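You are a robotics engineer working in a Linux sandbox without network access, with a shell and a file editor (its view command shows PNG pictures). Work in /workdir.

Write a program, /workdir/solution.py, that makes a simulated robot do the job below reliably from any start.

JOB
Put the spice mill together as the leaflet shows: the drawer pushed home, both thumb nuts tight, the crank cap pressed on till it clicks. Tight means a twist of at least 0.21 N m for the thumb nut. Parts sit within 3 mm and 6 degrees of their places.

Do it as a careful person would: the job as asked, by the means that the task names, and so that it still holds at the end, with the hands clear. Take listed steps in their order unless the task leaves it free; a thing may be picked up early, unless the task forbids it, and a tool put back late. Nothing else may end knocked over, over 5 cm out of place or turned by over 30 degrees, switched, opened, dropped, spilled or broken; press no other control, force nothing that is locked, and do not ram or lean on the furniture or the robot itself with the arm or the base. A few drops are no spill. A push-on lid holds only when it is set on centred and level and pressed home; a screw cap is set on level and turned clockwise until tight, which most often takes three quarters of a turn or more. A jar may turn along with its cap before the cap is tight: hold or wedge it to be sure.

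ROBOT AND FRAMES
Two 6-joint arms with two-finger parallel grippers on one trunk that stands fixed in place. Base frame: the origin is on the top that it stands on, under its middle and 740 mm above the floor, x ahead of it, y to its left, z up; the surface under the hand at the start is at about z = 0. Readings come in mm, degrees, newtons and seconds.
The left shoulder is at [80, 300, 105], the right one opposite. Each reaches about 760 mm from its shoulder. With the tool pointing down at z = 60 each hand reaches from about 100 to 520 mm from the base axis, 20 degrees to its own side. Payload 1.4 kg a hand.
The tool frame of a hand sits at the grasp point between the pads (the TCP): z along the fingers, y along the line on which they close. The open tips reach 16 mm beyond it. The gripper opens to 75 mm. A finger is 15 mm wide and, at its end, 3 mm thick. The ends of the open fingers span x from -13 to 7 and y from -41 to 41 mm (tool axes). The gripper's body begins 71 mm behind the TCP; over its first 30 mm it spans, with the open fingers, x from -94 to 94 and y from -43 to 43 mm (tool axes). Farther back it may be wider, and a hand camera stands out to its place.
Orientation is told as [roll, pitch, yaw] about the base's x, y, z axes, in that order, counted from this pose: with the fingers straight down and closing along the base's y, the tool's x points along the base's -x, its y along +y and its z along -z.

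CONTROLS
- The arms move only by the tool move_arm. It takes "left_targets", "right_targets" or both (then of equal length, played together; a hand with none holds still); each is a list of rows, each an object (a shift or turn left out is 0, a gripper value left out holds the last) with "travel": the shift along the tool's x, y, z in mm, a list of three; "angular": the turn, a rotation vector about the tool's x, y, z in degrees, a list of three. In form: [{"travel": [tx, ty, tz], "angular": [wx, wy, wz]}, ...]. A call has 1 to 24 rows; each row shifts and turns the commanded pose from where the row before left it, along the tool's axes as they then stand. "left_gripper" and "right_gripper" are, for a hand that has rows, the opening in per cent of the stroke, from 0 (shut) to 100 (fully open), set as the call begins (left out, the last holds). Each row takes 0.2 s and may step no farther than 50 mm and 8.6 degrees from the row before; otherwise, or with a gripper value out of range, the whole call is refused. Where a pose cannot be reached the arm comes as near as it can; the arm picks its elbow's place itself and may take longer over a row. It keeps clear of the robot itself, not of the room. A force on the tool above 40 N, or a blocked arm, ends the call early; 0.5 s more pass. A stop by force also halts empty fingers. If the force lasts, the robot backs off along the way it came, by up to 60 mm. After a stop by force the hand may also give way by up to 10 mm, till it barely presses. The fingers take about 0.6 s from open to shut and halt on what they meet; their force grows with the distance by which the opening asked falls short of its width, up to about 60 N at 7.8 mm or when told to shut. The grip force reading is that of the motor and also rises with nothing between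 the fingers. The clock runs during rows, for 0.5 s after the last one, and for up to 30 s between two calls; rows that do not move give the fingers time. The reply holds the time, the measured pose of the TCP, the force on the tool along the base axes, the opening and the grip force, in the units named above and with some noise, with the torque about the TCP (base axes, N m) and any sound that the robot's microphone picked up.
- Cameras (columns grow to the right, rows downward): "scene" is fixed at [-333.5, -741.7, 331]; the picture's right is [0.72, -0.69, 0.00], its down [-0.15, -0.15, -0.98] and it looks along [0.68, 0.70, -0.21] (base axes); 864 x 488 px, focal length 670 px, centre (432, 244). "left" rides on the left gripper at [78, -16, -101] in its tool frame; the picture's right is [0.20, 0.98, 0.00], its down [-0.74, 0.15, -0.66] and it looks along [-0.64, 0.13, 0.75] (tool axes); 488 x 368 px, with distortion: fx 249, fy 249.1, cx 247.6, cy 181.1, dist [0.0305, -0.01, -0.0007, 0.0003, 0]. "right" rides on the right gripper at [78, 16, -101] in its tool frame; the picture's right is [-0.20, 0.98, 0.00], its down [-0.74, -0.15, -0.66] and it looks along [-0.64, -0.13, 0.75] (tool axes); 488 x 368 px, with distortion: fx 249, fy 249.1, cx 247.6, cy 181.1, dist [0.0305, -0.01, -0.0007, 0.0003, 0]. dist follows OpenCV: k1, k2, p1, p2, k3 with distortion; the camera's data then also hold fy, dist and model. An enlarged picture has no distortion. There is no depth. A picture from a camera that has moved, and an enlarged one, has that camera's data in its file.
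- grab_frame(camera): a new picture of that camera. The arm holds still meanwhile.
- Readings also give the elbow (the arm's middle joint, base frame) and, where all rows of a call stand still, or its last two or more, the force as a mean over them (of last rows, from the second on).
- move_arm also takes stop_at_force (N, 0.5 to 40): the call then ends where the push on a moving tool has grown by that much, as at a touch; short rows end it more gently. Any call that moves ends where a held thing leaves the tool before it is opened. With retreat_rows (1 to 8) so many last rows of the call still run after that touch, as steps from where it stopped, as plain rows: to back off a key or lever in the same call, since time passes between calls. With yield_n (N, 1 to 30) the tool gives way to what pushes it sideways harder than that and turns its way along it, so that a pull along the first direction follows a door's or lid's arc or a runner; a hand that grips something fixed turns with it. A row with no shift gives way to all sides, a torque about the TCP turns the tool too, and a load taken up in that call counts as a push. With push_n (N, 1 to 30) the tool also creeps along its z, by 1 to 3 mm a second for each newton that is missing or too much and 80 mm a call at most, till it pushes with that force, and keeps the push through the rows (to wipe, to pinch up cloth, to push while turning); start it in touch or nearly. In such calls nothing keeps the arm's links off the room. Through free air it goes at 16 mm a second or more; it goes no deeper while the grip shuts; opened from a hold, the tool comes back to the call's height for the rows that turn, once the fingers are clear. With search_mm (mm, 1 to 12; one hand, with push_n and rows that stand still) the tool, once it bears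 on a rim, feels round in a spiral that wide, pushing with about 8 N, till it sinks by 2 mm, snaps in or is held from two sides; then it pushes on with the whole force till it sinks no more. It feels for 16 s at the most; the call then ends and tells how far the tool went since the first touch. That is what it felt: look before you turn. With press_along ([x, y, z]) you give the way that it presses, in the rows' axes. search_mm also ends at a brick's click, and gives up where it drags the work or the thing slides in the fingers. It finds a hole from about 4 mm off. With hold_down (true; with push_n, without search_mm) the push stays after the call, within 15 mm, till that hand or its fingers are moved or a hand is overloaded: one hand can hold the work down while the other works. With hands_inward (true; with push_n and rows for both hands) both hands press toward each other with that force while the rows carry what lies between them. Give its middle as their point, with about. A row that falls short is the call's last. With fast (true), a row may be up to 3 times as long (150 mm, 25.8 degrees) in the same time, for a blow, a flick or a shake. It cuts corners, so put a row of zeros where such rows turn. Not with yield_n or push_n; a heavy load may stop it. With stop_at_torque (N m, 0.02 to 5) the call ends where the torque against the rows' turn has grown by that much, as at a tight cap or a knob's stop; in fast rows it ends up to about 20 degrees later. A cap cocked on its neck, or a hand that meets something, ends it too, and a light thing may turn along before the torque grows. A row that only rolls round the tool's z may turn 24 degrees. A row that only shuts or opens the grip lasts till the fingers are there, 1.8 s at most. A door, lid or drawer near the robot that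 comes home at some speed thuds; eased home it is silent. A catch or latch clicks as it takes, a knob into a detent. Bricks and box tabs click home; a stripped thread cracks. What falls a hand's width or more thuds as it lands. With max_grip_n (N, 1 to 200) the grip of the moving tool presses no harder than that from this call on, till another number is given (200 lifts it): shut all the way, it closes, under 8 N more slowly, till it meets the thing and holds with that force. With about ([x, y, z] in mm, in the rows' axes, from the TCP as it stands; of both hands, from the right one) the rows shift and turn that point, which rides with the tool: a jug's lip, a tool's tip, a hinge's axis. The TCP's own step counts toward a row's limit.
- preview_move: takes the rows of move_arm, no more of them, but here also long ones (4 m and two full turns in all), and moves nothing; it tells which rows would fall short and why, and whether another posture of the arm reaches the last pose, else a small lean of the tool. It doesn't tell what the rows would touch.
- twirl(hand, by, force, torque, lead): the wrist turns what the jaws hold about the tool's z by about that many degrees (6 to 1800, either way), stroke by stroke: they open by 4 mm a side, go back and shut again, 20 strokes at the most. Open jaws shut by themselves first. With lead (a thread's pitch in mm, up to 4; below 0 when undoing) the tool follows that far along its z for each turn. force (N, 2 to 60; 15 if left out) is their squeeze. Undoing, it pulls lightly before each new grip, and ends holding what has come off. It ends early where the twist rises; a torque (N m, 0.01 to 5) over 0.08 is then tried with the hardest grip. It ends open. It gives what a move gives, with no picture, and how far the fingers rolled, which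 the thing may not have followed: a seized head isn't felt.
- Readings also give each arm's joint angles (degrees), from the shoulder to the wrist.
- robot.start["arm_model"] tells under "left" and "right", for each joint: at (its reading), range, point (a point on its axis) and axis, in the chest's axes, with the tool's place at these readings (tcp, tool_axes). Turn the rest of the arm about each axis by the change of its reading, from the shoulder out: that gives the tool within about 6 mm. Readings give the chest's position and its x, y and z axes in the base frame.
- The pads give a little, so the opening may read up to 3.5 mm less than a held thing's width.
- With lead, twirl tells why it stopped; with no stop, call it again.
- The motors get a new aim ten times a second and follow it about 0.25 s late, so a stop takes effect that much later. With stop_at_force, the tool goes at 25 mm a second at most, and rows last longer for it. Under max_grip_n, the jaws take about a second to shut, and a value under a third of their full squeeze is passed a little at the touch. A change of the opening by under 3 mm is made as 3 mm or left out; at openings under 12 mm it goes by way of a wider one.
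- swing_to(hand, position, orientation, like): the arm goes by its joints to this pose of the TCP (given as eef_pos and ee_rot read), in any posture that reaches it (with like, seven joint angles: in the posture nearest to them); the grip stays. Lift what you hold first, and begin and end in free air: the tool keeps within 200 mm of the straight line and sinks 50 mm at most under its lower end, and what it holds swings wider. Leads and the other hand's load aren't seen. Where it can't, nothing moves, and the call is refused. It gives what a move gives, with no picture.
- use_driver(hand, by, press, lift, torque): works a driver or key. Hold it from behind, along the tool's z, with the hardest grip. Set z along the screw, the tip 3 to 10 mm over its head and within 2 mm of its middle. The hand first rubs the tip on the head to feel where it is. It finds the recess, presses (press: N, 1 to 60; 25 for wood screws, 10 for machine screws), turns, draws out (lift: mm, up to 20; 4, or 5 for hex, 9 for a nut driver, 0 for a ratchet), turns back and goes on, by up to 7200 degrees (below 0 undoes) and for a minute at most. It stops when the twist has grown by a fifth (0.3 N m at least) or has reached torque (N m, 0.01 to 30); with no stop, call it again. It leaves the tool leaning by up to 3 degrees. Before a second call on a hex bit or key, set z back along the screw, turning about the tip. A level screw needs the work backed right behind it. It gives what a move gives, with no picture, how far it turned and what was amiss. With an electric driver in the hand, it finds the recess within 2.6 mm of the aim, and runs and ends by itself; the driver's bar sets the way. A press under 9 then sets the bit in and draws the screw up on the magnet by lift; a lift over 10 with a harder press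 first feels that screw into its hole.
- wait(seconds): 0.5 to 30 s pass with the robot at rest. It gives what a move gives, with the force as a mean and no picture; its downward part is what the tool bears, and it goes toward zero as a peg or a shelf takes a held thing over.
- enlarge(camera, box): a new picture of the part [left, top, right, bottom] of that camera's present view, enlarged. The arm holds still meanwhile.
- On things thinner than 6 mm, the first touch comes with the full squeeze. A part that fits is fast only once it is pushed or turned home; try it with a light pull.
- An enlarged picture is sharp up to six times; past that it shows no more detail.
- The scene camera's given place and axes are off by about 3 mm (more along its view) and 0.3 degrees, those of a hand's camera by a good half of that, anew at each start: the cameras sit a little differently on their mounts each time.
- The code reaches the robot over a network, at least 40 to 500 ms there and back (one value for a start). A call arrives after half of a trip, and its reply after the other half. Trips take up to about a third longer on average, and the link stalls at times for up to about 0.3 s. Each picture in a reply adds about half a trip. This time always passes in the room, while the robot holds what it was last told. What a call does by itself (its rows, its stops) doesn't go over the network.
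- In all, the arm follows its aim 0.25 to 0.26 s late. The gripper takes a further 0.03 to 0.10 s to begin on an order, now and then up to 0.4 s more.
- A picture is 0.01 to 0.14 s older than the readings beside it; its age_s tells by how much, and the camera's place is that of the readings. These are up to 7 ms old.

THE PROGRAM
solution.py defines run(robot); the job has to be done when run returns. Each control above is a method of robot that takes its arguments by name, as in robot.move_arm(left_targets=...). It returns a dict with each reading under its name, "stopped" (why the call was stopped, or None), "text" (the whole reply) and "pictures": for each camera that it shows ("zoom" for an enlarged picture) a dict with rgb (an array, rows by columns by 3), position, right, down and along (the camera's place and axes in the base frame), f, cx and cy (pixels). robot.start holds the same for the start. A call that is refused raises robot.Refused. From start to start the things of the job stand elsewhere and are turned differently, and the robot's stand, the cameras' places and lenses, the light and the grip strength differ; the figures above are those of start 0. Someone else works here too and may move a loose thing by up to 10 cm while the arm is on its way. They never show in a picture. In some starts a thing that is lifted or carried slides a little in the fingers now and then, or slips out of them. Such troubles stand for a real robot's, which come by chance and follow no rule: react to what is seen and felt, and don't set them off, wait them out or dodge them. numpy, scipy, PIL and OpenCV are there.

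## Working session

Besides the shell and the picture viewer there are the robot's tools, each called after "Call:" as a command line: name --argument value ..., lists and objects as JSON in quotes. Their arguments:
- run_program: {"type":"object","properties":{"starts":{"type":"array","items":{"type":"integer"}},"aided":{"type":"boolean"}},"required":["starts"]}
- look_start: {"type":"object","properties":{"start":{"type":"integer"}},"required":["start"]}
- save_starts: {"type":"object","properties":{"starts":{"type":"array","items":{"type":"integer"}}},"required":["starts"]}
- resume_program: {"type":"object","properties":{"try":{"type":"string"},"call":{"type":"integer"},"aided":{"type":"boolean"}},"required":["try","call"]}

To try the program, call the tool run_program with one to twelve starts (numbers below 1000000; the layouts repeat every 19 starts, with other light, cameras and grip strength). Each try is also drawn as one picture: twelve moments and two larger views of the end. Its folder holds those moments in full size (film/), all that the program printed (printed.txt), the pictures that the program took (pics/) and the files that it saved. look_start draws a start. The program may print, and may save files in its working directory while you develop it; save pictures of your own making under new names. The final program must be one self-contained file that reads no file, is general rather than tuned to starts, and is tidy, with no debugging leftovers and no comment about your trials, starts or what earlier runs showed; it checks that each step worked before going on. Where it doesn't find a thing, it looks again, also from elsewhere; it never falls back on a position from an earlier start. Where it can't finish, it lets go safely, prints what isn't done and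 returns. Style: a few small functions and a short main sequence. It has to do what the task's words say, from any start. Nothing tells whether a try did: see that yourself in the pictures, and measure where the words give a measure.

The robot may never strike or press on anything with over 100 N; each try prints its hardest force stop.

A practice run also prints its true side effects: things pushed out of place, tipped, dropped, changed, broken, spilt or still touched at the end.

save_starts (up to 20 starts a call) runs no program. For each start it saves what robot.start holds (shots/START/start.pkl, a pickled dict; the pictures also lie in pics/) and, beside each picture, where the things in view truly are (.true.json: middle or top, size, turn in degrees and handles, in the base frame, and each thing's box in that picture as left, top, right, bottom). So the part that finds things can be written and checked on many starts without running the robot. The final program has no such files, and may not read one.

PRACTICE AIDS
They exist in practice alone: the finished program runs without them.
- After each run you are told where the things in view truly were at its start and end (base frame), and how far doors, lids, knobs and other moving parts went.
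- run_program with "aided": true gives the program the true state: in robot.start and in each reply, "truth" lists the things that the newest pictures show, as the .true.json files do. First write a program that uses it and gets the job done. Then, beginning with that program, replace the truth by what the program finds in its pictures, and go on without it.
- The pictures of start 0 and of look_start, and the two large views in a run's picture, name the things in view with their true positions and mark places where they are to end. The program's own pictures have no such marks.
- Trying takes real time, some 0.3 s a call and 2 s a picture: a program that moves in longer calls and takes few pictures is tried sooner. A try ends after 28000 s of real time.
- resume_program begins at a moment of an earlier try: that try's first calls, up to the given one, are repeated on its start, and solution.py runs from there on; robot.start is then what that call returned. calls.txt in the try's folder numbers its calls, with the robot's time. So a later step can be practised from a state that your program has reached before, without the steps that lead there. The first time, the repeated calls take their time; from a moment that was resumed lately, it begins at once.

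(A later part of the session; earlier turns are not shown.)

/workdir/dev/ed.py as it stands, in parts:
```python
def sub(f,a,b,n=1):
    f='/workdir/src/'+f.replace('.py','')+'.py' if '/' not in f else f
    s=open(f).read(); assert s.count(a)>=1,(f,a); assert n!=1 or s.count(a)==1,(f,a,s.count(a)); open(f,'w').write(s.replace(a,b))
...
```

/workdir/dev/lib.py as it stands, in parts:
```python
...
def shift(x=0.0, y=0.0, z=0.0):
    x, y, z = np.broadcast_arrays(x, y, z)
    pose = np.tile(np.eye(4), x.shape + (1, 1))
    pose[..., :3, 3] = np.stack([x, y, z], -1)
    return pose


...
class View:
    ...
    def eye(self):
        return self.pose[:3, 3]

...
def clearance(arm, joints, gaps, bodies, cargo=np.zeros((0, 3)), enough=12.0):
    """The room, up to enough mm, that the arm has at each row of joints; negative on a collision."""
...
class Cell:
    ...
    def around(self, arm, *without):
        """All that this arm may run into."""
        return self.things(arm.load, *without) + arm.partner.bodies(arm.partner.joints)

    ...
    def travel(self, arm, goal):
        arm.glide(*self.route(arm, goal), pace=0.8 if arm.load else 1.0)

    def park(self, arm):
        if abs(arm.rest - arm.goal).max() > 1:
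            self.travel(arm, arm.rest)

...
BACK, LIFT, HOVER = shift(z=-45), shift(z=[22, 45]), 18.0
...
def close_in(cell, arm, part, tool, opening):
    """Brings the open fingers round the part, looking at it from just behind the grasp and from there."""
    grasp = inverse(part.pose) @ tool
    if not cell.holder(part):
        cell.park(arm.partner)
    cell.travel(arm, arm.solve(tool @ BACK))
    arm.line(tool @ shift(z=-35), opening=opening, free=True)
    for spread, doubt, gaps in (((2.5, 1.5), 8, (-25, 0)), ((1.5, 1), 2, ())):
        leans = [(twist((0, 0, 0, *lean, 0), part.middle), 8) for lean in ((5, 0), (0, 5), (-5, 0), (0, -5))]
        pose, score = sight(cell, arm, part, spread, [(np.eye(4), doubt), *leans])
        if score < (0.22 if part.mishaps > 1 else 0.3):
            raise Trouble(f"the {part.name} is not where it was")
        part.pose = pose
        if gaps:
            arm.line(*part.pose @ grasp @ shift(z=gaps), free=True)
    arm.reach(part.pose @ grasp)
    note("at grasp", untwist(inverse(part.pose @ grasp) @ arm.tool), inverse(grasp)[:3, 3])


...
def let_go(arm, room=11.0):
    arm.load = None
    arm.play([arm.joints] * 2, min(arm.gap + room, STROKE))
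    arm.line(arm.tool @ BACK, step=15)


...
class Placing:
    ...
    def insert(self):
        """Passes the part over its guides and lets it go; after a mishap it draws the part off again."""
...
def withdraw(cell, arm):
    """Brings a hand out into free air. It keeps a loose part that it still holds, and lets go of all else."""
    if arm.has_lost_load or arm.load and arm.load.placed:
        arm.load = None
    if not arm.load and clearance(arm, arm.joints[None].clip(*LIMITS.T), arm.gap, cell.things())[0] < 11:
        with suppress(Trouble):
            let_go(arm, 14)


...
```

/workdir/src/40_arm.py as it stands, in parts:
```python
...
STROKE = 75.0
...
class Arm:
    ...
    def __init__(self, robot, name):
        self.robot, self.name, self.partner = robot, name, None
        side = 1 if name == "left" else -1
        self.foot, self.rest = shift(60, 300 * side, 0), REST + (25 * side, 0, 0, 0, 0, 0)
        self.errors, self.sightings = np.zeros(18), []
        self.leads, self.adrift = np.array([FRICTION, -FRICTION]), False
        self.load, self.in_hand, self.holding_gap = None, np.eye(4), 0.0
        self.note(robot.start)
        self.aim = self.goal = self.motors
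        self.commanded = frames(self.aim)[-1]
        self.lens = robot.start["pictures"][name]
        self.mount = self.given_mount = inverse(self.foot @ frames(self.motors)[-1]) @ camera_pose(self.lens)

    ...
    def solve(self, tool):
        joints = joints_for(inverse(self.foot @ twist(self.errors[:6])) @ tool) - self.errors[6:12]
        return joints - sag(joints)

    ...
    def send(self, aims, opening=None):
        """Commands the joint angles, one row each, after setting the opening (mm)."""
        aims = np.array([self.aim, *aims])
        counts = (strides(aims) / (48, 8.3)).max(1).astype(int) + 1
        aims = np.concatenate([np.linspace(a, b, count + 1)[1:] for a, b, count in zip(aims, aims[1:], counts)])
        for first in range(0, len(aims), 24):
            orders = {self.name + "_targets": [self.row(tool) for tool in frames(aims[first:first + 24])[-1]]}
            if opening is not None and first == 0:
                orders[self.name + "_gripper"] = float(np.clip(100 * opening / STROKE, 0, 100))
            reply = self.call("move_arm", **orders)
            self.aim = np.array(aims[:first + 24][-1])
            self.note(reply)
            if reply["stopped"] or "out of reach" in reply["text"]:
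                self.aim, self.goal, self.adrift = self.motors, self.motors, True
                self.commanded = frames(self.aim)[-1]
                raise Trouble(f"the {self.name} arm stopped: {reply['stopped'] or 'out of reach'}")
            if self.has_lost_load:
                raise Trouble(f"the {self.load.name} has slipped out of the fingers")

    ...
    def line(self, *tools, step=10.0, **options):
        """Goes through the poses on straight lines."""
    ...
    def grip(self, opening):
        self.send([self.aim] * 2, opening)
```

```bash
cd /workdir; cat src/82_place.py src/85_finish.py src/45_parts.py
```

```text
# ---------------------------------------------------------------- putting parts on

def anchor(cell, views, target, in_doubt=None):
    """Sets each view right by the mill as it stands round the target, and brings the mill's pose up to date."""
    fixed = [body for body in cell.built if body is not in_doubt and body.shape not in (BUSH, SHAFT, CRANK)]
    others = cell.occluders(*fixed)
    slides = [slide(view, fixed, view.pixels(6, target), others) for view in views]
    note("slides", [s for s, _ in slides], *[apply(m, target) - target for _, m in slides])
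    if max(score for score, _ in slides) < 0.25:
        raise Trouble("the mill is not where it was")
    slides = [slid if score > 0.2 else np.eye(4) for score, slid in slides]
    drift = shift(*np.mean([apply(slid, target) - target for slid in slides], 0)[:2])
    for view, slid in zip(views, slides):
        view.pose = drift @ inverse(slid) @ view.pose
    cell.move_mill(drift)
    fit = Fit(views, fixed, target, (1, 1, 0.01, 0.01, 0.01, 0.7), 1.5, others)
    note("mill", fit.score, untwist(shift(*-target) @ fit.motion @ shift(*target)))
    cell.move_mill(fit.motion)
    for view in views:
        fit = Fit([view], fixed, target, (1.0, 0.2), 1.5, others)
        note("anchor", fit.score, untwist(shift(*-target) @ fit.motion @ shift(*target)))
        view.pose = inverse(fit.motion) @ view.pose
    return views


class Placing:
    """Takes the part that an arm holds over its guides to its seat, while the other arm watches."""

    def __init__(self, cell, arm):
        self.cell, self.arm, self.part, self.offset = cell, arm, arm.load, np.eye(4)
        self.lead = self.part.shape.high * (self.part.way < 0)
        rating, self.spin, self.stop = (column[0] for column in rate_placings(cell, self.part, present_grip(arm), -1.5))
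        self.possible = np.isfinite(rating)
        note("place", rating, self.stop)

    def tool(self, distance, aside=(0, 0), yaw=0.0):
        pose = self.offset @ on_way(self.cell, self.part, distance) @ shift(*swing(UP, self.part.way)[:3, :2] @ aside)
        return pose @ turn(Z, yaw) @ self.spin @ inverse(self.arm.in_hand)

    @property
    def outset(self):
        """The tool's pose where the approach begins; for a level approach it is raised."""
        return shift(z=20 - 20 * self.part.way[Z]) @ self.tool(self.part.gates[0][0] + HOVER)

    def nose(self, distance):
        """Where the leading end of the part belongs, so far before its seat."""
        return apply(on_way(self.cell, self.part, distance), self.lead)

    def miss(self, distance):
        there = self.offset @ on_way(self.cell, self.part, distance)
        return apply(inverse(there) @ self.part.pose, self.lead) - self.lead

    def watch(self, target, eye):
        """Brings the other hand's camera to where it sees the target from the side, across the view from the eye."""
        arm, across = self.arm, unit(eye - target)
        tools = way_in(self.cell, self.part, self.stop) @ self.spin @ inverse(arm.in_hand)
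        keep_off = [body for tool in [*tools, tools[-1] @ BACK] for body in arm.bodies(arm.solve(tool))[2:]]
        self.cell.look_from(arm.partner, target, (150, 240),
                            lambda way: -abs(way @ across) - abs(way[:, Z] - 0.3), keep_off=keep_off)

    def measure(self, distance, guide, thorough):
        """Finds out, from both hands, how the part lies in the hand and where its guide stands."""
        cell, arm, part, target = self.cell, self.arm, self.part, self.nose(distance)
        radius = max(62, 0.65 * part.shape.size)
        views = [hand.picture(target, radius) for hand in (arm, arm.partner)]
        if thorough or not views[0].sees(target + 3 * (np.eye(3) - 0.3), cell.occluders(guide, cell.mill)).any():
            self.watch(target, views[1].eye)
            views.append(arm.partner.picture(target, radius))
        in_view = inverse(views[0].pose) @ part.pose
        part.pose = anchor(cell, views, target)[0].pose @ in_view
        pose, score = locate(cell, views, part, (2, 2), [(np.eye(4), 2), *slips(arm, 6)[1:]])
        if score < 0.2:
            raise Trouble(f"the {part.name} is not seen in the hand")
        part.pose, arm.in_hand, self.offset = pose, inverse(arm.tool) @ pose, np.eye(4)
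        if guide is not cell.mill:
            seated = on_way(cell, guide, 0) @ guide.slumps[0]
            fit = Fit(views, [Body(guide.shape, seated)], seated[:3, 3], (0.7, 1.5), 3, cell.occluders(guide))
            note("guide", guide.name, fit.score, untwist(inverse(seated) @ fit.motion @ seated))
            guide.pose, self.offset = fit.motion @ seated, shift(*(apply(fit.motion, target) - target)[:2])
        note("miss", self.miss(distance), self.offset[:2, 3], untwist(inverse(on_way(cell, part, 0) @ self.spin) @ part.pose)[3:])

    def line_up(self, distance, guide, thorough):
        """Brings the part just before its guide; after a large correction it measures again."""
        for _ in range(3):
            planned = self.tool(distance + 6)
            self.arm.line(planned)
            self.measure(distance, guide, thorough)
            if length(untwist(inverse(planned) @ self.tool(distance + 6))[3:]) < 4:
                break
        for tolerance in (0.7, 0.7, 0.9, 1.2, 1.5):
            self.arm.line(self.tool(distance + 2.5), free=True)
            if length(np.cross(self.miss(distance), self.part.way)) < tolerance:
                break
        note("lined", self.miss(distance))

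    def thread(self, distance, guide):
        """Passes the part over a guide: it lines up, if the guide is named, and hops about till it sinks."""
        for hop in range(15):
            if self.miss(distance) @ self.part.way < -2.5:
                return
            if guide and hop % 5 == 0:
                self.line_up(distance, guide, hop > 0)
            aside = 0.9 * np.sqrt(hop % 5 + hop // 5 * (hop % 5 > 0)) * np.array([np.cos(2.4 * hop), np.sin(2.4 * hop)])
            aside -= (hop % 5 > 0) * 1.3 * self.arm.tool[:2, Z] * self.part.way[Z]
            deep, yaw = max(distance - 6 - min(hop, 2), -2), (0, 0, 1, -1, 0)[hop % 5] * (len(self.part.spins) < 3)
            wiggle = [self.tool(deep, 2.2 * np.sin((2 * t + hop, 3 * t)), 4 * np.sin(t))
                      for t in np.arange(0, 6.3, 0.35) if hop > 1 and not guide]
            self.arm.line(self.tool(distance + 2.5, aside, yaw), self.tool(deep, aside, yaw), *wiggle, step=2.5 if guide else 6)
            note("hop", hop, distance, self.miss(distance), self.arm.reply[self.arm.name + "_force"])
        raise Trouble(f"the {self.part.name} does not go on")

    def hover(self):
        """Carries the part to where its approach begins."""
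        self.cell.park(self.arm.partner)
        self.cell.travel(self.arm, self.arm.solve(self.outset))
        check_hold(self.cell, self.arm)

    def insert(self):
        """Passes the part over its guides and lets it go; after a mishap it draws the part off again."""
        cell, arm, part = self.cell, self.arm, self.part
        self.watch(self.nose(max(distance for distance, name in part.gates if name)), (arm.tool @ arm.mount)[:3, 3])
        try:
            for distance, name in part.gates:
                self.thread(distance, name and (cell.mill if name == "mill" else cell.part(name)))
            arm.line(self.tool(self.stop), step=6, push=-0.8 * part.way)
            note("seated", self.miss(0), arm.reply[arm.name + "_force"])
            if length(np.cross(self.miss(0), part.way)) > 9:
                raise Trouble(f"the {part.name} has gone astray")
        except Trouble:
            if not arm.has_lost_load:
                arm.line(self.tool(part.gates[0][0] + 6), self.outset, step=6)
            raise
        let_go(arm)


def resting_place(cell, part, distance=0.0):
    """Where the part comes to rest when it has been put on, or so far before that."""
    return on_way(cell, part, part.stops[0] + distance) @ part.slumps[0]


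def distance_to_go(cell, part):
    return (inverse(on_way(cell, part, 0) @ part.slumps[0]) @ part.pose)[:3, 3] @ part.way


def find_on_mill(cell, part, views, distances):
    """Seeks the part in the views at these distances before its resting place. Tells whether it is there."""
    def likeness(pose):
        return sum(slide(view, [Body(part.shape, pose)], view.pixels(1, pose[:3, 3]), cell.occluders(part))[0] for view in views)

    poses = sorted(combine(on_way(cell, part, part.stops[0] + distances), part.slumps), key=likeness)[-3:]
    pose = max((fitted(cell, views, part, pose, (1.5, 1.5), 2) for pose in poses), key=lambda pose: backing(cell, views, part, pose))
    note("result", part.name, [100 * support(cell, view, part, pose) for view in views], untwist(inverse(resting_place(cell, part)) @ pose), views=views, part=part, pose=pose)
    if backing(cell, views, part, pose) > 0.35:
        part.pose, part.placed = pose, True
    return part.pose is pose


def check_seat(cell, part, distance):
    """Checks, from where the hands are, that the part is about so far before its resting place."""
    target = apply(resting_place(cell, part, distance), part.mark)
    views = anchor(cell, [arm.picture(target, 66) for arm in cell.arms], target, part)
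    if not find_on_mill(cell, part, views, np.arange(max(distance - 9, -part.stops[0]), distance + 9, 1.5)):
        raise Trouble(f"the {part.name} is not seen in its place")


def put_on(cell, part):
    """Picks the part up, changes the grasp if need be, and puts it on the mill."""
    for _ in range(3):
        if part.placed:
            return
        arm = cell.holder(part) or pick_up(cell, part)
        if (placing := Placing(cell, arm)).possible:
            placing.hover()
        if (placing := Placing(cell, arm)).possible:
            placing.insert()
            return check_seat(cell, part, placing.stop * (not part.way[Z]))
        change_grasp(cell, arm)
    raise Trouble(f"no grasp puts the {part.name} on")


# ---------------------------------------------------------------- pushing, turning and pressing

TIGHT, NUT_GAP = 0.21, 44.0


def get_hold(cell, part, carry, merits=0.0):
    """Pinches a part that is on the mill, so that it can be taken through the motions of carry."""
    pick = best_pick(cell, part, [rerated(grips, merits) for grips in all_grips(cell, part)], carry)
    if not pick:
        raise Trouble(f"no hand can get at the {part.name}")
    return take(cell, part, pick)


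def push_home(cell, part):
    """Takes hold of a part that has stopped short of its resting place, and brings it there."""
    for _ in range(4):
        rest = resting_place(cell, part)
        if distance_to_go(cell, part) - part.stops[0] < (2.5 if part.way[Z] else 1.5):
            part.pose = on_way(cell, part, distance_to_go(cell, part)) if part.stops[0] else rest
            return
        carry = shift(*np.outer(apply(rest, part.shape.middle - 2.5 * part.way) - part.middle, (0.5, 1)))
        arm = get_hold(cell, part, carry)
        arm.line(*carry @ arm.tool, step=8)
        let_go(arm, 15)
        check_seat(cell, part, 0)
    raise Trouble(f"the {part.name} does not go home")


def widest_stroke(cell, arm, part):
    """The rating, the angle and the first grasp of the longest clockwise stroke that the arm can give a nut."""
    grasps = combine(part.spins, part.grasps)
    high, low = (on_way(cell, part, height) @ grasps for height in (part.stops[0], 0.5))
    gaps = np.full(len(grasps), NUT_GAP)
    clear = rate(arm, [(high, gaps), (low, gaps), (high @ BACK, gaps)], cell.when_alone(arm, part), 1.5) > -np.inf
    steps = np.cumprod([np.roll(clear.reshape(len(part.spins), -1), k, 0) for k in range(9)], 0).sum(0) - 1
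    ratings = np.where(steps > 1, steps + part.merits, -np.inf).ravel()
    return ratings.max(), 15 * steps.flat[ratings.argmax()], grasps[ratings.argmax()], arm


def tighten(cell, part):
    """Turns a nut clockwise, stroke by stroke, till it resists with the twist wanted."""
    rating, stroke, grasp, arm = max((widest_stroke(cell, arm, part) for arm in cell.arms), key=lambda option: option[0])
    note("stroke", arm.name, rating, stroke, grasp[:3, 2])
    if not np.isfinite(rating):
        raise Trouble("no hand can turn the nut")
    height = distance_to_go(cell, part)
    close_in(cell, arm, part, shift(z=max(2 - height, 0)) @ part.pose @ grasp, NUT_GAP)
    axis, twists = shift(*(part.pose - on_way(cell, part, 0))[:2, 3]) @ on_way(cell, part, 0), []
    for left in np.arange(height, -2.5, -stroke / 360):
        arc = arm.solve(axis @ shift(z=max(left, 2)) @ turn(Z, -np.arange(0, stroke + 1, 7.5)) @ grasp)
        for k, piece in enumerate(np.split(arc, range(3, len(arc), 2) if left < 0.5 else 1)):
            arm.play(piece if k else [arc[0], *piece], None if k else 18)
            twists.append(arm.reply[arm.name + "_ft_torque"][Z])
            note("twist", left, k, 100 * twists[-1], arm.gap, arm.reply[arm.name + "_force"], untwist(inverse(arm.links(piece[-1])[-1]) @ arm.tool))
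            rise = np.array(twists) - min(np.median(twists[:12]), 0.15)
            if left < 1.5 and (rise[-1] > TIGHT + 0.12 or (rise[-15:] > TIGHT + 0.04).sum() > 3):
                part.pose = on_way(cell, part, 0)
                return let_go(arm)
        part.pose = on_way(cell, part, max(left - stroke / 360, 0))
        arm.play([arc[-1], *arc[::-1]], NUT_GAP)
    raise Trouble("the nut does not get tight")


def look_round(cell, target, distances, radius, subject):
    """A view of the target from each hand, obliquely from above and across each other."""
    views = []
    for arm in cell.arms:
        cell.look_from(arm, target, distances, lambda way: -2 * abs(way[:, Z] - 0.55) - sum(
            abs(way @ unit(view.eye - target)) for view in views), subject=subject)
        views.append(arm.picture(target, radius))
    return views


def square_yaw(cell, shaft):
    """Measures how far the shaft's square is turned against the mill, from -45 to 45 degrees."""
    shaft.pose, others = on_way(cell, shaft, 0), cell.occluders(shaft)
    target, yaws, scores = apply(shaft.pose, SQUARE.middle), np.arange(-45, 45, 2.0), 0
    for view in look_round(cell, target, (130, 180), 20, shaft):
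        pose = slide(view, [shaft], view.pixels(4, target), others)[1] @ shaft.pose
        pose = Fit([view], [Body(SHAFT, pose)], target, (2, 0.3), 1, others).motion @ pose
        scores += np.array([slide(view, [Body(SQUARE, pose @ turn(Z, yaw))], 2, others)[0] for yaw in yaws])
        note("square", yaws[scores.argmax()], 100 * scores.max(), 100 * np.median(scores))
    return yaws[scores.argmax()]


def crank_yaw(cell, crank):
    """Measures how far the crank is turned against the mill."""
    seated = on_way(cell, crank, 0)
    views = anchor(cell, look_round(cell, apply(seated, CRANK.middle), (170, 240), 70, crank), seated[:3, 3])
    poses = combine(on_way(cell, crank, 0), turn(Z, np.arange(-24, 25, 4)), droop(4))
    fits = [Fit(views, [Body(CRANK, pose)], pose[:3, 3], (1, 3), 3, cell.occluders(crank)) for pose in poses]
    crank.pose = max(((fit.score, fit.motion @ pose) for fit, pose in zip(fits, poses)), key=lambda option: option[0])[1]
    note("crank", max(fit.score for fit in fits), untwist(inverse(on_way(cell, crank, 0)) @ crank.pose), views=views, part=crank, pose=crank.pose)
    return untwist(inverse(on_way(cell, crank, 0)) @ crank.pose)[-1]


def turn_square(cell, part, measure, tolerance):
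    """Turns a part about the mill's axis till it measures square with the mill."""
    for attempt in range(6):
        yaw = measure(cell, part)
        if abs(yaw) < tolerance + attempt / 3:
            return
        carry = cell.mill.pose @ turn(Z, np.linspace(0, -yaw, 5)[1:]) @ inverse(cell.mill.pose)
        arm = get_hold(cell, part, carry)
        arm.line(*carry @ arm.tool)
        let_go(arm, 15)
    raise Trouble(f"the {part.name} does not stay square with the mill")


def press_on(cell, part):
    """Presses the cap down, ever harder, till it clicks."""
    arm = get_hold(cell, part, shift(z=[-2]), -30 * part.grasps[:, Z, Z])
    joints, clicked = arm.solve(shift(z=-2) @ arm.tool), False
    for force in range(6, 37, 3):
        arm.play([joints] * 3, push=-force * UP)
        note("press", force, distance_to_go(cell, part), arm.reply[arm.name + "_force"], untwist(inverse(arm.links(joints)[-1]) @ arm.tool), arm.reply["text"].split("chest axes")[-1][60:])
        clicked = any(sound in arm.reply["text"] for sound in ("snap", "click"))
        if clicked:
            break
    arm.play([joints] * 3)
    let_go(arm, 15)
    if not clicked:
        check_seat(cell, part, 0)
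        if distance_to_go(cell, part) > 1.3:
            raise Trouble("the cap did not click")
    part.pose = on_way(cell, part, 0.7)


# ---------------------------------------------------------------- parts

def pinches(width, z0, z1, place=np.eye(4), merit=0.0):
    """Tool poses that pinch a strip from z0 to z1 of the place's axis, with their widths and merits."""
    pitches = np.arange(0, 181, 6)
    if z1 - z0 > 16:
        heights, spots = np.linspace(z0 + 5, z1 - 6, int((z1 - z0) / 12) + 1)[:, None] + 0 * pitches, shift(3, 0, -5)
    else:
        heights = (z0 + z1) / 2 + np.outer((0, 2, 3.5, 5), 2 * np.cos(np.radians(pitches)).clip(-0.5, 0.5))
        spots = shift([-1.5, 2.5], 0, [-11.5, -6])
    tools = combine(shift(z=heights) @ turn(Y, -pitches), DOWN, turn(Z, [0, 180]), spots)
    x, _, z = np.moveaxis(apply(inverse(tools), np.arange(z0, z1, 0.5)[:, None] * UP), -1, 0)
    touch = 0.5 * ((x < 4.5) & (x > np.interp(z, FINGER_Z, FINGER_BACK) + 2) & (abs(z) < 14.5)).sum(1)
    tools, touch = place @ tools[touch >= 3], touch[touch >= 3]
    side_view = 1 - abs(tools[:, 2, :3] @ (0.61, 0, -0.79))
    return tools, np.full(len(tools), float(width)), merit + 3 * np.log(touch.clip(0, 14)) + 2 * side_view


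def droop(degrees):
    """How the crank hangs on its square by the weight of its knob."""
    return shift(y=-13) @ turn(X, degrees) @ shift(y=13)


SLACKS = (14.0, 7.0, 3.0)
REVERSIBLE = ("hopper", "pillar", "bridge", "spacer", "ring")


def attitudes(shape, folds, reversible):
    """Turns that stand for all the ways in which a part with this symmetry may lie."""
    if folds < 3:
        leans = [twist((0, 0, 0, 16 * np.cos(a), 16 * np.sin(a), 0)) for a in np.radians(np.arange(0, 360, 60))]
        return combine([np.eye(4), *leans], turn(Z, np.arange(0, 360 / folds, 7.5)))
    count = int(max(0.05 * shape.size ** 2, 120))
    tilts = np.degrees(np.arccos(np.linspace(1, -1, count)))
    return (turn(Z, 137.5 * np.arange(count)) @ turn(Y, tilts))[tilts < (97 if reversible else 115 if shape is SHAFT else 181)]


class Part(Body):
    """A part of the mill: how it may be held, and where and how it goes on.

    seat is its place in the mill's frame, and it comes there from the direction way. At each of the
    gates, so many mm before its seat, it meets a guide. It may be let go at any of the stops, and
    then settles by one of the slumps. On the table it lies still at any of the tilts in rests.
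    """

    def __init__(self, name, shape, weight, folds, strips, seat, gates, stops=(0,), way=UP, slumps=shift([0]), rests=(0,)):
        super().__init__(shape, None)
        self.name, self.weight, self.seat, self.way = name, weight, shift(*seat), np.array(way)
        self.gates, self.stops, self.slumps, self.rests = gates, np.array(stops), slumps, rests
        self.spins = turn(Z, np.arange(folds) * 360 / folds)
        self.mark = shape.middle + 45 * self.way * (1, 1, 0)  # a point that stays in view when it is on
        self.placed, self.mishaps, self.whereabouts, self.slack = False, 0, None, SLACKS[0]
        self.attitudes = attitudes(shape, folds, name in REVERSIBLE)
        self.grasps, self.widths, self.merits = (np.concatenate(column) for column in zip(*strips))


def parts_list():
    """The parts in the leaflet's order."""
    knob, across = shift(z=25.8) @ turn(Y, -90), turn(Z, 90)
    return [
        Part("drawer", DRAWER, 0.7, 1, [*(pinches(56.4, 8, 35.5, shift(16) @ turn(Z, yaw)) for yaw in (0, 180)),
                                   *(pinches(9.8, 20, 35.5, shift(-0.7, y) @ turn(Z, yaw), -2)
                                     for y, yaw in ((-17, 90), (17, 270))),
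                                   *(pinches(17.4, 22, 35, knob @ turn(Z, yaw)) for yaw in (150, 180, 210))],
             (-52, 0, 13), [(87, "mill")], stops=(0, 12, 24, 36, 48), way=(-1, 0, 0)),
        Part("bush", BUSH, 0.35, 24, [pinches(24, 8, 17)], (0, 0, 64), [(8, "mill")], rests=(0, 90)),
        Part("shaft", SHAFT, 1.1, 24, [pinches(8, 40, 90), pinches(6.5, 117, 131, merit=-9)], (0, 0, 67), [(14, "bush")], rests=(96.6,)),
        Part("burr", BURR, 3.1, 2, [pinches(58, 8, 38, turn(Z, yaw)) for yaw in range(0, 180, 15)],
             (0, 0, 72), [(127, None), (103, "mill")], stops=(0, 12, 24)),
        Part("hopper", HOPPER, 1.1, 24, [pinches(50.6, 8, 48)], (0, 0, 104), [(95, None), (6, "burr")]),
        *(Part("pillar", PILLAR, 0.15, 24, [pinches(16, 10, 66)], (0, y, 80.3), [(95, "mill")], (0, 12)) for y in RODS),
        Part("bridge", BRIDGE, 1.4, 2, [pinches(22, 0, 8, shift(y=y) @ across, -abs(y) / 20) for y in (-26, -13, 0, 13)],
             (0, 0, 152.4), [(47, "shaft"), (37, None), (30, None), (23, "mill")]),
        *(Part("nut", NUT, 0.4, 24, [pinches(28, 4, 14)], (0, y, 160.4), [(15, "mill")], (6,), rests=(0, 90)) for y in RODS),
        Part("spacer", SPACER, 0.05, 24, [pinches(18, 0, 14)], (0, 0, 160.4), [(39, "shaft"), (29, None), (22, None)]),
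        Part("ring", RING, 0.1, 24, [pinches(34, 0, 9)], (0, 0, 174.4), [(25, "shaft"), (15, None), (8, None)]),
        Part("crank", CRANK, 0.6, 1,
             [*(pinches(width, 0, 8, shift(y=y) @ turn(Z, yaw), y / 20) for width, y in ((22, 0), (14, -32)) for yaw in (90, 270)),
              *(pinches(23.4, 26, 35, shift(y=-69.3) @ turn(Z, yaw), -11) for yaw in range(0, 360, 20))],
             (0, 0, 183.4), [(16, "shaft"), (6, None)], slumps=droop([11, 7, 3])),
        Part("cap", CAP, 0.05, 24, [pinches(20, 0, 13)], (0, 0, 191.4), [(8, "crank")], (4,), rests=(0, 90))]
```

```bash
cd /workdir; cat dev/t16.py; cat dev/ed.py; cat /tmp/n.sh; cat dev/build.py
```

```text
def run(robot):
    import sys,traceback,pickle,json; sys.path.insert(0,'/workdir/dev')
    import h
    H=h.H(globals(),robot); O=json.load(open('/workdir/dev/opts.json')); O={**O,**O.get(str(H.S),{})}
    cell=None
    try:
        if 'state' in O: cell=H.load(O['state'])
        else:
            cell=Cell(H.robot); [rise(a) for a in cell.arms]; prepare(cell); H.save(cell,'prep'); survey_table(cell); H.save(cell,'s0'); H.compare(cell)
        H.cell=cell
        for k,(step,part) in enumerate(job_steps(cell)):
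            if O.get('first',0)<=k<O.get('last',99) and not (step is tighten and O.get('skip')):
                persist(cell,step,part); H.note('TRUE',H.errors(cell,[part])); H.save(cell,f's{k+1}')
    except Exception: traceback.print_exc(file=sys.stdout,limit=-4)
    stand_down(cell)
    H.save(cell,'end'); print(H.errors(cell,[p for p in cell.parts if p.placed])); print('calls',H.robot.calls,'real',round(h.time.time()-H.t0))
def sub(f,a,b,n=1):
    f='/workdir/src/'+f.replace('.py','')+'.py' if '/' not in f else f
    s=open(f).read(); assert s.count(a)>=1,(f,a); assert n!=1 or s.count(a)==1,(f,a,s.count(a)); open(f,'w').write(s.replace(a,b))
def between(f,a,b,new):
    "replaces from a up to (not including) b; b=None: to the end"
    f='/workdir/src/'+f.replace('.py','')+'.py' if '/' not in f else f
    s=open(f).read(); assert s.count(a)==1,(f,a,s.count(a)); i=s.index(a); j=len(s) if b is None else s.index(b,i+1); open(f,'w').write(s[:i]+new+s[j:])
#!/bin/bash
# n.sh run from-pattern
sed -n "/${2:-saved s0}/,/${3:-saved end}/p" /workdir/runs/$1/notes.txt | grep -v -E '^[0-9]+ (slides|anchor|slid|mill|at grasp|look|match) ' | sed -E 's/ \[-?[0-9. -]+\] T / T /' | cut -c1-130
import glob,sys,re
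src=''.join(open(f).read() for f in sorted(glob.glob('/workdir/src/*.py')))
open('/workdir/dev/lib.py','w').write(src)
if len(sys.argv)>1:
    if sys.argv[1]=='final':
        out=''.join(l for l in src.splitlines(True) if not re.match(r'\s+note\(',l))
    else: out=src+'\n\n'+open(sys.argv[1]).read()
    open('/workdir/solution.py','w').write(out); compile(out,'solution.py','exec')
print(src.count('\n'),'lines')
```

```bash
cd /workdir; cat src/65_survey.py src/60_calibrate.py
```

```text
# ---------------------------------------------------------------- finding the parts

# Ranges of log(red / green), log(blue / green) and log(green / that of the bright surroundings).
PAINTS = {"hopper": ((0.3, 1.1), (-1.8, -0.25), (-3, 1)), "drawer": ((0.1, 0.55), (-0.8, -0.1), (-3, -0.35)),
          "ring": ((0.5, 2), (-0.4, 0.3), (-3, 1)), "cap": ((0.5, 2), (-0.4, 0.3), (-3, 1)),
          "nut": ((-0.05, 0.45), (-3, -0.55), (-3, 2)), "bush": ((-0.05, 0.45), (-3, -0.55), (-3, 2)),
          "crank": ((-0.3, 0.6), (-0.8, 0.3), (-4, -0.55)), "pillar": ((-0.3, 0.15), (-0.25, 0.3), (-4, -0.7)),
          "burr": ((-0.3, 0.06), (-0.12, 0.3), (-2, 0)), "shaft": ((-0.25, 0.2), (-0.3, 0.3), (-1.4, 2)),
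          "bridge": ((-0.25, 0.08), (-0.13, 0.3), (-0.7, 2)), "spacer": ((-0.2, 0.1), (-0.2, 0.2), (-0.75, 2))}
CREAM, OAK = ((-0.12, 0.08), (-0.21, 0.03), (-0.6, 0.5)), ((0.08, 0.3), (-0.5, -0.18), (-1, 0.5))
WORK_LOW, WORK_HIGH = np.array([115.0, -720.0]), np.array([545.0, 720.0])


class Survey:
    """A whole picture of the table, in which the boards and the parts are sought within reach of a spot."""

    def __init__(self, cell, arm, spot, reach):
        self.cell, self.arm, self.view = cell, arm, arm.picture()
        view = self.view
        rays = view.rays(np.dstack(np.meshgrid(*map(np.arange, view.size))))
        self.points = view.eye + rays * ((BOARD_TOP - view.eye[Z]) / rays[..., Z:].clip(None, -0.01))
        self.near = ((self.points[..., :2] > WORK_LOW) & (self.points[..., :2] < WORK_HIGH)).all(-1) & (length(self.points - spot) < reach)
        self.free = np.uint8(view.rgb.any(-1))
        for body in [*view.blockers, *cell.occluders(*cell.boards)]:
            self.cover(body.pose, body.shape.pieces)
        red, green, blue = np.moveaxis(np.log(cv2.GaussianBlur(view.rgb, (0, 0), 0.8) + 3.0), -1, 0)
        self.tones = np.dstack([red - green, blue - green, green - np.percentile(np.r_[green[self.near * self.free > 0], 0], 80)])

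    def cover(self, pose, pieces):
        """Leaves the pixels of these pieces out of the search."""
        for corners in pieces:
            outline = cv2.convexHull(np.int32(self.view.project(apply(pose, corners)).clip(-9999, 9999)))
            cv2.fillConvexPoly(self.free, outline, 0)
            cv2.polylines(self.free, [outline], True, 0, 4)

    def painted(self, paint):
        low, high = np.transpose(paint)
        return np.float32(((self.tones > low) & (self.tones < high)).all(-1) * self.free)

    def find_board(self, board, spot):
        view, points = self.view, level_grid(BOARD_TOP, spot[:2] - 240, spot[:2] + 240, 4)
        evidence = cv2.remap(self.painted(CREAM) - self.painted(OAK), np.float32(view.project(points)), None, cv2.INTER_LINEAR)
        share = cv2.blur(evidence, (60, 72), borderType=cv2.BORDER_CONSTANT)
        poses = shift(*points[share >= share.max() - 0.003].mean(0)[:2]) @ turn(Z, np.arange(-12, 13, 2))
        slides = [slide(view, [Body(board.shape, pose)], 16) for pose in poses]
        best = np.argmax([score for score, _ in slides])
        body = Body(board.shape, slides[best][1] @ poses[best])
        fit = Fit([view], [body], body.middle, (6, 1), 5)
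        note("board", share.max(), fit.score, views=[view], part=body, fit=fit)
        if share.max() > 0.5 and fit.score > 0.3:
            board.pose = set_level(view, fit.motion @ body.pose, BOARD_TOP)

    def candidates(self, part):
        """Points where there are corners or curves amid the part's colour."""
        busy = np.array([cv2.blur(edges * self.free, (19, 19)) for edges in self.view.edge_maps[:, MARGIN:-MARGIN, MARGIN:-MARGIN]])
        promise = np.minimum(busy[:4], busy[4:]).max(0) * cv2.blur(self.painted(PAINTS[part.name]), (13, 13)) * self.near
        for _ in range(5):
            point = self.points.reshape(-1, 3)[promise.argmax()]
            if promise.max() > 0.008:
                yield point
            promise[length(self.points - point) < part.shape.size / 2 + 5] = 0

    def guesses(self, part, point):
        """A score and a pose near the point for each way that the part may lie."""
        view, shape, paint = self.view, part.shape, with_margin([self.painted(PAINTS[part.name])])
        reach, ray = min(view.pixels(0.4 * shape.size + 8, point), MARGIN), point - view.eye
        for attitude in part.attitudes:
            middle = apply(attitude, shape.core).mean(0)
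            pose = shift(*point + ray / ray[Z] * (middle[Z] - apply(attitude, shape.points)[:, Z].min() - 2) - middle) @ attitude
            pixels, across = view.lines(shape, pose, shape.outline(apply(inverse(pose), view.eye), 170))
            apart = np.unique((pixels / 2.5).round() @ (1, 9999), return_index=True)[1]
            scores = view.match(pixels[apart], across[apart], reach) * (0.4 + 0.6 * sweep(paint, 0, view.project(apply(pose, shape.core)), reach))
            yield (scores.max() - 0.15) * len(apart) ** 0.5, view.best_turn(scores, pixels.mean(0)) @ pose

    def matches(self, part):
        """For the likeliest places, the score of the part's best fit, the close-up and the poses that fit it."""
        cell, shape = self.cell, part.shape
        options = [sorted(self.guesses(part, point), key=lambda guess: -guess[0])[:10] for point in self.candidates(part)]
        options, tried = sorted(options, key=lambda guesses: -guesses[0][0]), []
        for guesses in options:
            poses = [grounded(cell, shape, pose, self.view.eye) for _, pose in guesses]
            middle = apply(poses[0], shape.middle)
            if guesses[0][0] < max(2.2, 0.8 * options[0][0][0]) or any(length(middle - old) < 12 for old in tried):
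                continue
            tried.append(middle)
            close = self.arm.picture(middle, 0.5 * shape.size + 8)
            poses = [grounded(cell, shape, plumb(shape, poses[0]), close.eye), *poses]
            poses = [fitted(cell, [close], part, pose, (4, 12), 3) for pose in poses if length(apply(pose, shape.middle) - middle) < 0.4 * shape.size]
            scores = np.array([support(cell, close, part, pose) for pose in poses])
            pose = poses[scores.argmax()]
            note("match", part.name, guesses[0][0], scores.max(), scores.argmax(), close.sees(apply(pose, shape.core)).mean(), sunk(self.cell, shape, pose), apply(pose, shape.middle), angle_between(pose[:3, Z], UP), views=[close], part=part, pose=pose)
            if scores.max() > 0.3 and close.sees(apply(pose, shape.core)).mean() > 0.7:
                yield scores.max(), close, [poses[k] for k in np.argsort(-scores)[:6]]

    def find_parts(self, parts):
        """Gives each part that has a match its pose, and lists the parts with their close-ups and poses."""
        for part in sorted(parts, key=lambda part: list(PAINTS).index(part.name)):
            for board in self.cell.boards:
                if part.shape is SPACER and board.pose is not None:  # sockets and rests look much like the spacer
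                    self.cover(board.pose, board.shape.pieces[1:])
            _, close, poses = max(self.matches(part), key=lambda match: match[0], default=[None] * 3)
            if close:
                part.pose = poses[0]
                self.cover(part.pose, part.shape.pieces)
                yield part, close, poses


def fitted(cell, views, part, pose, spread, doubt):
    """The pose at which a fit of the part ends that begins at this pose."""
    return Fit(views, [Body(part.shape, pose)], apply(pose, part.shape.middle), spread, doubt, cell.occluders(part)).motion @ pose


def support(cell, view, part, pose):
    """How well the picture bears out the part, and the quarter of it that matches least."""
    shape = part.shape
    index = view.edges(shape, pose, cell.occluders(part))
    if len(index) < 20:
        return 0.0
    pixels, across = view.lines(shape, pose, index)
    targets, strength = view.snap(pixels, across, 2)
    scores = strength * np.exp(-0.5 * (length(targets - pixels) / 1.5) ** 2)
    return np.sqrt(scores.mean() * min(chunk.mean() for axis in pixels.T for chunk in np.array_split(scores[axis.argsort()], 4)))


def backing(cell, views, part, pose):
    """The mean support in those views that show the part."""
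    return np.mean([score for view in views if (score := support(cell, view, part, pose))] or 0)


def sunk(cell, shape, pose):
    """How deep the shape lies in the table, a board or the rests on it."""
    points = apply(pose, shape.points)
    return (cell.ground(points) - points[:, Z]).max()


def grounded(cell, shape, pose, eye):
    """The pose, moved along the line of sight till the shape rests on the ground."""
    ray = apply(pose, shape.middle) - eye
    return shift(*ray / ray[Z] * sunk(cell, shape, pose)) @ pose


def crossing(cell, part, pose, views, lean):
    """Fits the part where the lines of sight of two views cross. Gives the score, the pose and the lines' gap."""
    first_eye, views = views[0].eye, [copy(view) for view in views]
    for reach in (14, 2):
        middle, spots = apply(pose, part.shape.middle), []
        for view in views:
            slid = slide(view, [Body(part.shape, pose)], view.pixels(reach, middle), cell.occluders(part))[1] @ pose
            spots.append(apply(fitted(cell, [view], part, slid, (1, 0.01), 0.7), part.shape.middle))
        rays = spots - np.array([view.eye for view in views])
        spots += rays * np.linalg.lstsq(rays.T * (1, -1), spots[1] - spots[0], rcond=None)[0][:, None]
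        for view, spot in zip(views, spots):
            view.pose = shift(*spots.mean(0) - spot) @ view.pose
        pose = fitted(cell, views, part, shift(*spots.mean(0) - middle) @ pose, (3, 3, 3, lean, lean, 10), 2)
    return min(support(cell, view, part, pose) for view in views), pose, 2 * length(views[0].eye - first_eye)


def plumb(shape, pose):
    """The pose, turned about the shape's middle till its axis is upright or upside down."""
    return swing(pose[:3, Z], UP * np.sign(pose[Z, Z]), apply(pose, shape.middle)) @ pose


def confirm(cell, arm, part, first, poses):
    """Looks at a match from another side. Gives the part's pose, resting on the ground, if it is there."""
    way = unit(first.eye - part.middle)
    try:
        cell.look_from(arm, part.middle, (200, 420), lambda ways: np.minimum(angle_between(ways, way) / 50, 1) + ways[:, Z], subject=part)
    except Trouble:
        return None
    return weigh(cell, part, [first, arm.picture(part.middle, 0.5 * part.shape.size + 16)], poses)


def weigh(cell, part, views, poses):
    """The pose, resting on the ground, that two views bear out best; None if they do not agree on one."""
    shape = part.shape
    poses = [pose for k, pose in enumerate(poses) if all(
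        length(untwist(inverse(old) @ pose)[3:5 + (len(part.spins) < 3)]) > 6 for old in poses[:k])]
    fits = [crossing(cell, part, plumb(shape, poses[0]), views, 0.01), *(crossing(cell, part, pose, views, 10) for pose in poses)]
    score, pose, gap = max(fits, key=lambda fit: fit[0] + 0.04 * (fit is fits[0]) - abs(sunk(cell, shape, fit[1])) / 100)
    note("confirm", part.name, len(poses), score, gap, sunk(cell, shape, pose), apply(pose, shape.middle), angle_between(pose[:3, Z], UP), views=views, part=part, pose=pose)
    if abs(pose[Z, Z]) > np.cos(np.radians(4)):
        pose = plumb(shape, pose)
    depth = sunk(cell, shape, pose)
    if score > 0.3 and gap < 7 and -12 < depth < 7:
        return shift(z=depth * (depth > -5)) @ pose


def search(cell, parts, spot, board=None):
    """Looks round a spot, from one place after another, till it has found the parts and the board."""
    points = level_grid(BOARD_TOP, WORK_LOW + 60, WORK_HIGH - 60, 20).reshape(-1, 3)
    interest, ways = np.exp(-length(points - spot) / 150), [-UP]
    for look in range(12):
        target = points[interest.argmax()]
        interest[length(points - target) < 30] *= 0.5
        target = target.clip((260, -600, 0), (480, 600, 99))
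        try:
            arm = cell.overlook(target, lambda way: way[:, Z] + np.min([angle_between(way, old) for old in ways], 0).clip(0, 25) / 80)
        except Trouble:
            continue
        survey = Survey(cell, arm, spot, 290 + 20 * look)
        pixels = survey.view.project(points)
        interest[survey.view.sees(points, cell.occluders(*cell.boards)) & survey.view.holds(pixels, 40)] *= 0.3
        ways.append(unit(survey.view.eye - target))
        note("look", look, target, ways[-1] * 10)
        if board and board.pose is None:
            survey.find_board(board, spot)
            if board.pose is None:
                continue
        for part, close, poses in list(survey.find_parts(part for part in parts if part.pose is None)):
            part.pose = confirm(cell, arm, part, close, poses)
        if all(part.pose is not None for part in parts):
            return
    raise Trouble("not to be found: " + ", ".join(part.name for part in parts if part.pose is None))


def survey_table(cell):
    """Finds the boards on either side of the mill and the parts that go with them."""
    for board, parts, side in zip(cell.boards, (cell.parts[:5], cell.parts[5:]), (1, -1)):
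        for part in parts:
            part.whereabouts = apply(cell.mill.pose, (-30, 300 * side, BOARD_TOP))
        with suppress(Trouble):  # what is missing is sought again when its turn comes
            search(cell, parts, parts[0].whereabouts, board)
    cell.unseen.pose = None


# ---------------------------------------------------------------- calibration

def rise(arm):
    """Lifts the hand straight up, tilting it as far as the wrist needs, and shuts the fingers."""
    path = [arm.solve(shift(z=h) @ twist((0, 0, 0, *(-0.3 * h * frames(arm.aim)[0][:3, 1])), arm.tool[:3, 3]) @ arm.tool)
            for h in np.linspace(25, 125, 5)]
    with suppress(Trouble):
        arm.play(path)
    arm.reset_aim()
    arm.grip(0)


def level_grid(height, low, high, step):
    """Points on a level plane, as an array of rows along x and columns along y."""
    x, y = np.meshgrid(*(np.arange(a, b, step) for a, b in zip(low, high)), indexing="ij")
    return np.dstack([x, y, np.full(x.shape, height)])


def set_level(view, pose, height):
    """The level pose on the table whose face at this height lies on the same line of sight as that of pose."""
    ray = apply(pose, height * UP) - view.eye
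    x, y, _ = view.eye + ray * (height - view.eye[Z]) / ray[Z]
    return shift(x, y) @ turn(Z, np.degrees(np.arctan2(pose[1, 0], pose[0, 0])))


def sight_mill(cell, view, pose, reach):
    """Fits the mill, as far as it is built, in one view from a rough pose. Gives the score and the fitted pose."""
    def bodies(pose):
        return [Body(MILL, pose), *(Body(part.shape, pose @ inverse(cell.mill.pose) @ part.pose) for part in cell.built[1:])]
    rolls = [twist(np.r_[0, 0, 0, roll * unit(apply(pose, MILL.middle) - view.eye)], view.eye) for roll in (0, -2.5, 2.5, -5, 5)]
    starts = [(*slide(view, bodies(roll @ pose), reach), roll) for roll in rolls[:1 if reach < 20 else 5]]
    _, slid, roll = max(starts, key=lambda start: start[0])
    pose = slid @ roll @ pose
    fit = Fit([view], bodies(pose), apply(pose, MILL.middle), (15, 4), 5)
    return fit.score, fit.motion @ pose


def mill_guesses(view):
    """Poses of the mill body under the largest green patches of the view."""
    points = level_grid(DECK, (150, -450), (560, 450), 4)
    colours = cv2.remap(view.rgb, np.float32(view.project(points)), None, cv2.INTER_LINEAR)
    red, green, blue = np.moveaxis(colours + 4.0, -1, 0)
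    share = cv2.blur(((green > 1.17 * red) & (green > 0.85 * blue) & (blue > 0.9 * red)) * 1.0, (35, 31))
    for _ in range(3):
        best = np.unravel_index(share.argmax(), share.shape)
        if share[best] < 0.3:
            return
        plateau = (share > 0.93 * share[best]) & (length(points - points[best]) < 90)
        share[length(points - points[best]) < 90] = 0
        yield shift(*points[plateau].mean(0)[:2] - MILL.middle[:2])


def find_mill(cell):
    """Looks along the table for the mill body, and again at it if it is partly hidden. Gives its pose."""
    spots = [(370, 0), (370, -170), (370, 170), (320, -80), (320, 80), (420, -20), (370, -280), (370, 280)]
    for _ in range(len(spots)):
        view = cell.overlook(np.array([*spots.pop(0), DECK]), lambda way: way[:, Z]).picture()
        fits = (sight_mill(cell, view, guess @ turn(Z, yaw), 24) for guess in mill_guesses(view) for yaw in (0, -15, 15, -30, 30))
        pose = next((pose for score, pose in fits if score > 0.43), None)
        if pose is not None and view.sees(apply(pose, MILL.points)).mean() > 0.8:
            return set_level(view, pose, DECK)
        if pose is not None:
            spots.insert(0, pose[:2, 3] - (20, 0))
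    raise Trouble("the mill body is not to be seen")


def calibrate(cell, arm, wanted=8):
    """Learns the arm's errors from views of the mill body out of many directions."""
    middle, ways = apply(cell.mill.pose, (-10, 0, 80)), []

    def novelty(way):
        return np.min([angle_between(way, old) / 40 for old in ways] + [1 + way[:, 2]], 0)

    for _ in range(2 * wanted):
        known = len(arm.sightings) > 1
        cell.look_from(arm, middle, (230, 330) if known else (290, 380), novelty, spare=12 if known else 25)
        view = arm.picture(middle, 105 if known else 135)
        ways.append(unit(view.eye - middle))
        score, pose = sight_mill(cell, view, cell.mill.pose, 14 if known else 44)
        if score > 0.45:
            arm.sightings.append((arm.joints, cell.mill.pose @ inverse(pose) @ view.pose))
            arm.learn()
        if len(arm.sightings) == wanted:
            return
    raise Trouble(f"the {arm.name} arm could not be calibrated")


def square_up(cell):
    """Moves the mill's pose, and all that is measured from it, till the arms' feet are where they belong."""
    for _ in range(3):
        left, right = (arm.foot[:3, 3] + arm.errors[:3] for arm in cell.arms)
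        x, y, _ = (left + right) / 2
        motion = shift(60) @ turn(Z, np.degrees(np.arctan2(*(left - right)[:2]))) @ shift(-x, -y)
        cell.mill.pose = cell.backdrop.pose = motion @ cell.mill.pose
        for arm in cell.arms:
            arm.sightings = [(joints, motion @ camera) for joints, camera in arm.sightings]
            arm.learn()


def prepare(cell, tries=3):
    """Finds the mill body and calibrates both arms on it."""
    for arm in cell.arms:
        arm.errors, arm.sightings, arm.mount = np.zeros(18), [], arm.given_mount
    try:
        cell.mill.pose = cell.backdrop.pose = find_mill(cell)
        for arm in cell.arms:
            cell.park(arm.partner)
            calibrate(cell, arm)
    except Trouble:
        if tries == 1:
            raise
        return prepare(cell, tries - 1)
    square_up(cell)
```

```bash
cd /workdir; python3 - <<'E'
import sys; sys.path.insert(0,'dev')
from ed import *
sub('80_handle','''    cell.travel(arm, arm.solve(tool @ BACK))
    arm.line(tool @ shift(z=-35), opening=opening, free=True)
''','''    if clearance(arm, np.tile(arm.joints, (4, 1)), np.linspace(arm.gap, opening, 4), cell.around(arm)).min() < 3:
        cell.park(arm)
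    arm.grip(opening)
    cell.travel(arm, arm.solve(tool @ BACK))
    arm.line(tool @ shift(z=-35), free=True)
''')
sub('40_arm','''        self.load, self.in_hand, self.holding_gap = None, np.eye(4), 0.0
''','''        self.load, self.in_hand, self.holding_gap, self.opening = None, np.eye(4), 0.0, STROKE
''')
sub('40_arm','''                orders[self.name + "_gripper"] = float(np.clip(100 * opening / STROKE, 0, 100))
''','''                self.opening = float(np.clip(opening, 0, STROKE))
                orders[self.name + "_gripper"] = 100 * self.opening / STROKE
''')
sub('90_main','''            let_go(arm, 14)
''','''            let_go(arm, 14 * (arm.gap > arm.opening + 2))
''')
E
echo '{"skip":1}' > dev/opts.json; python3 dev/build.py dev/t16.py
```

```text
1988 lines
```

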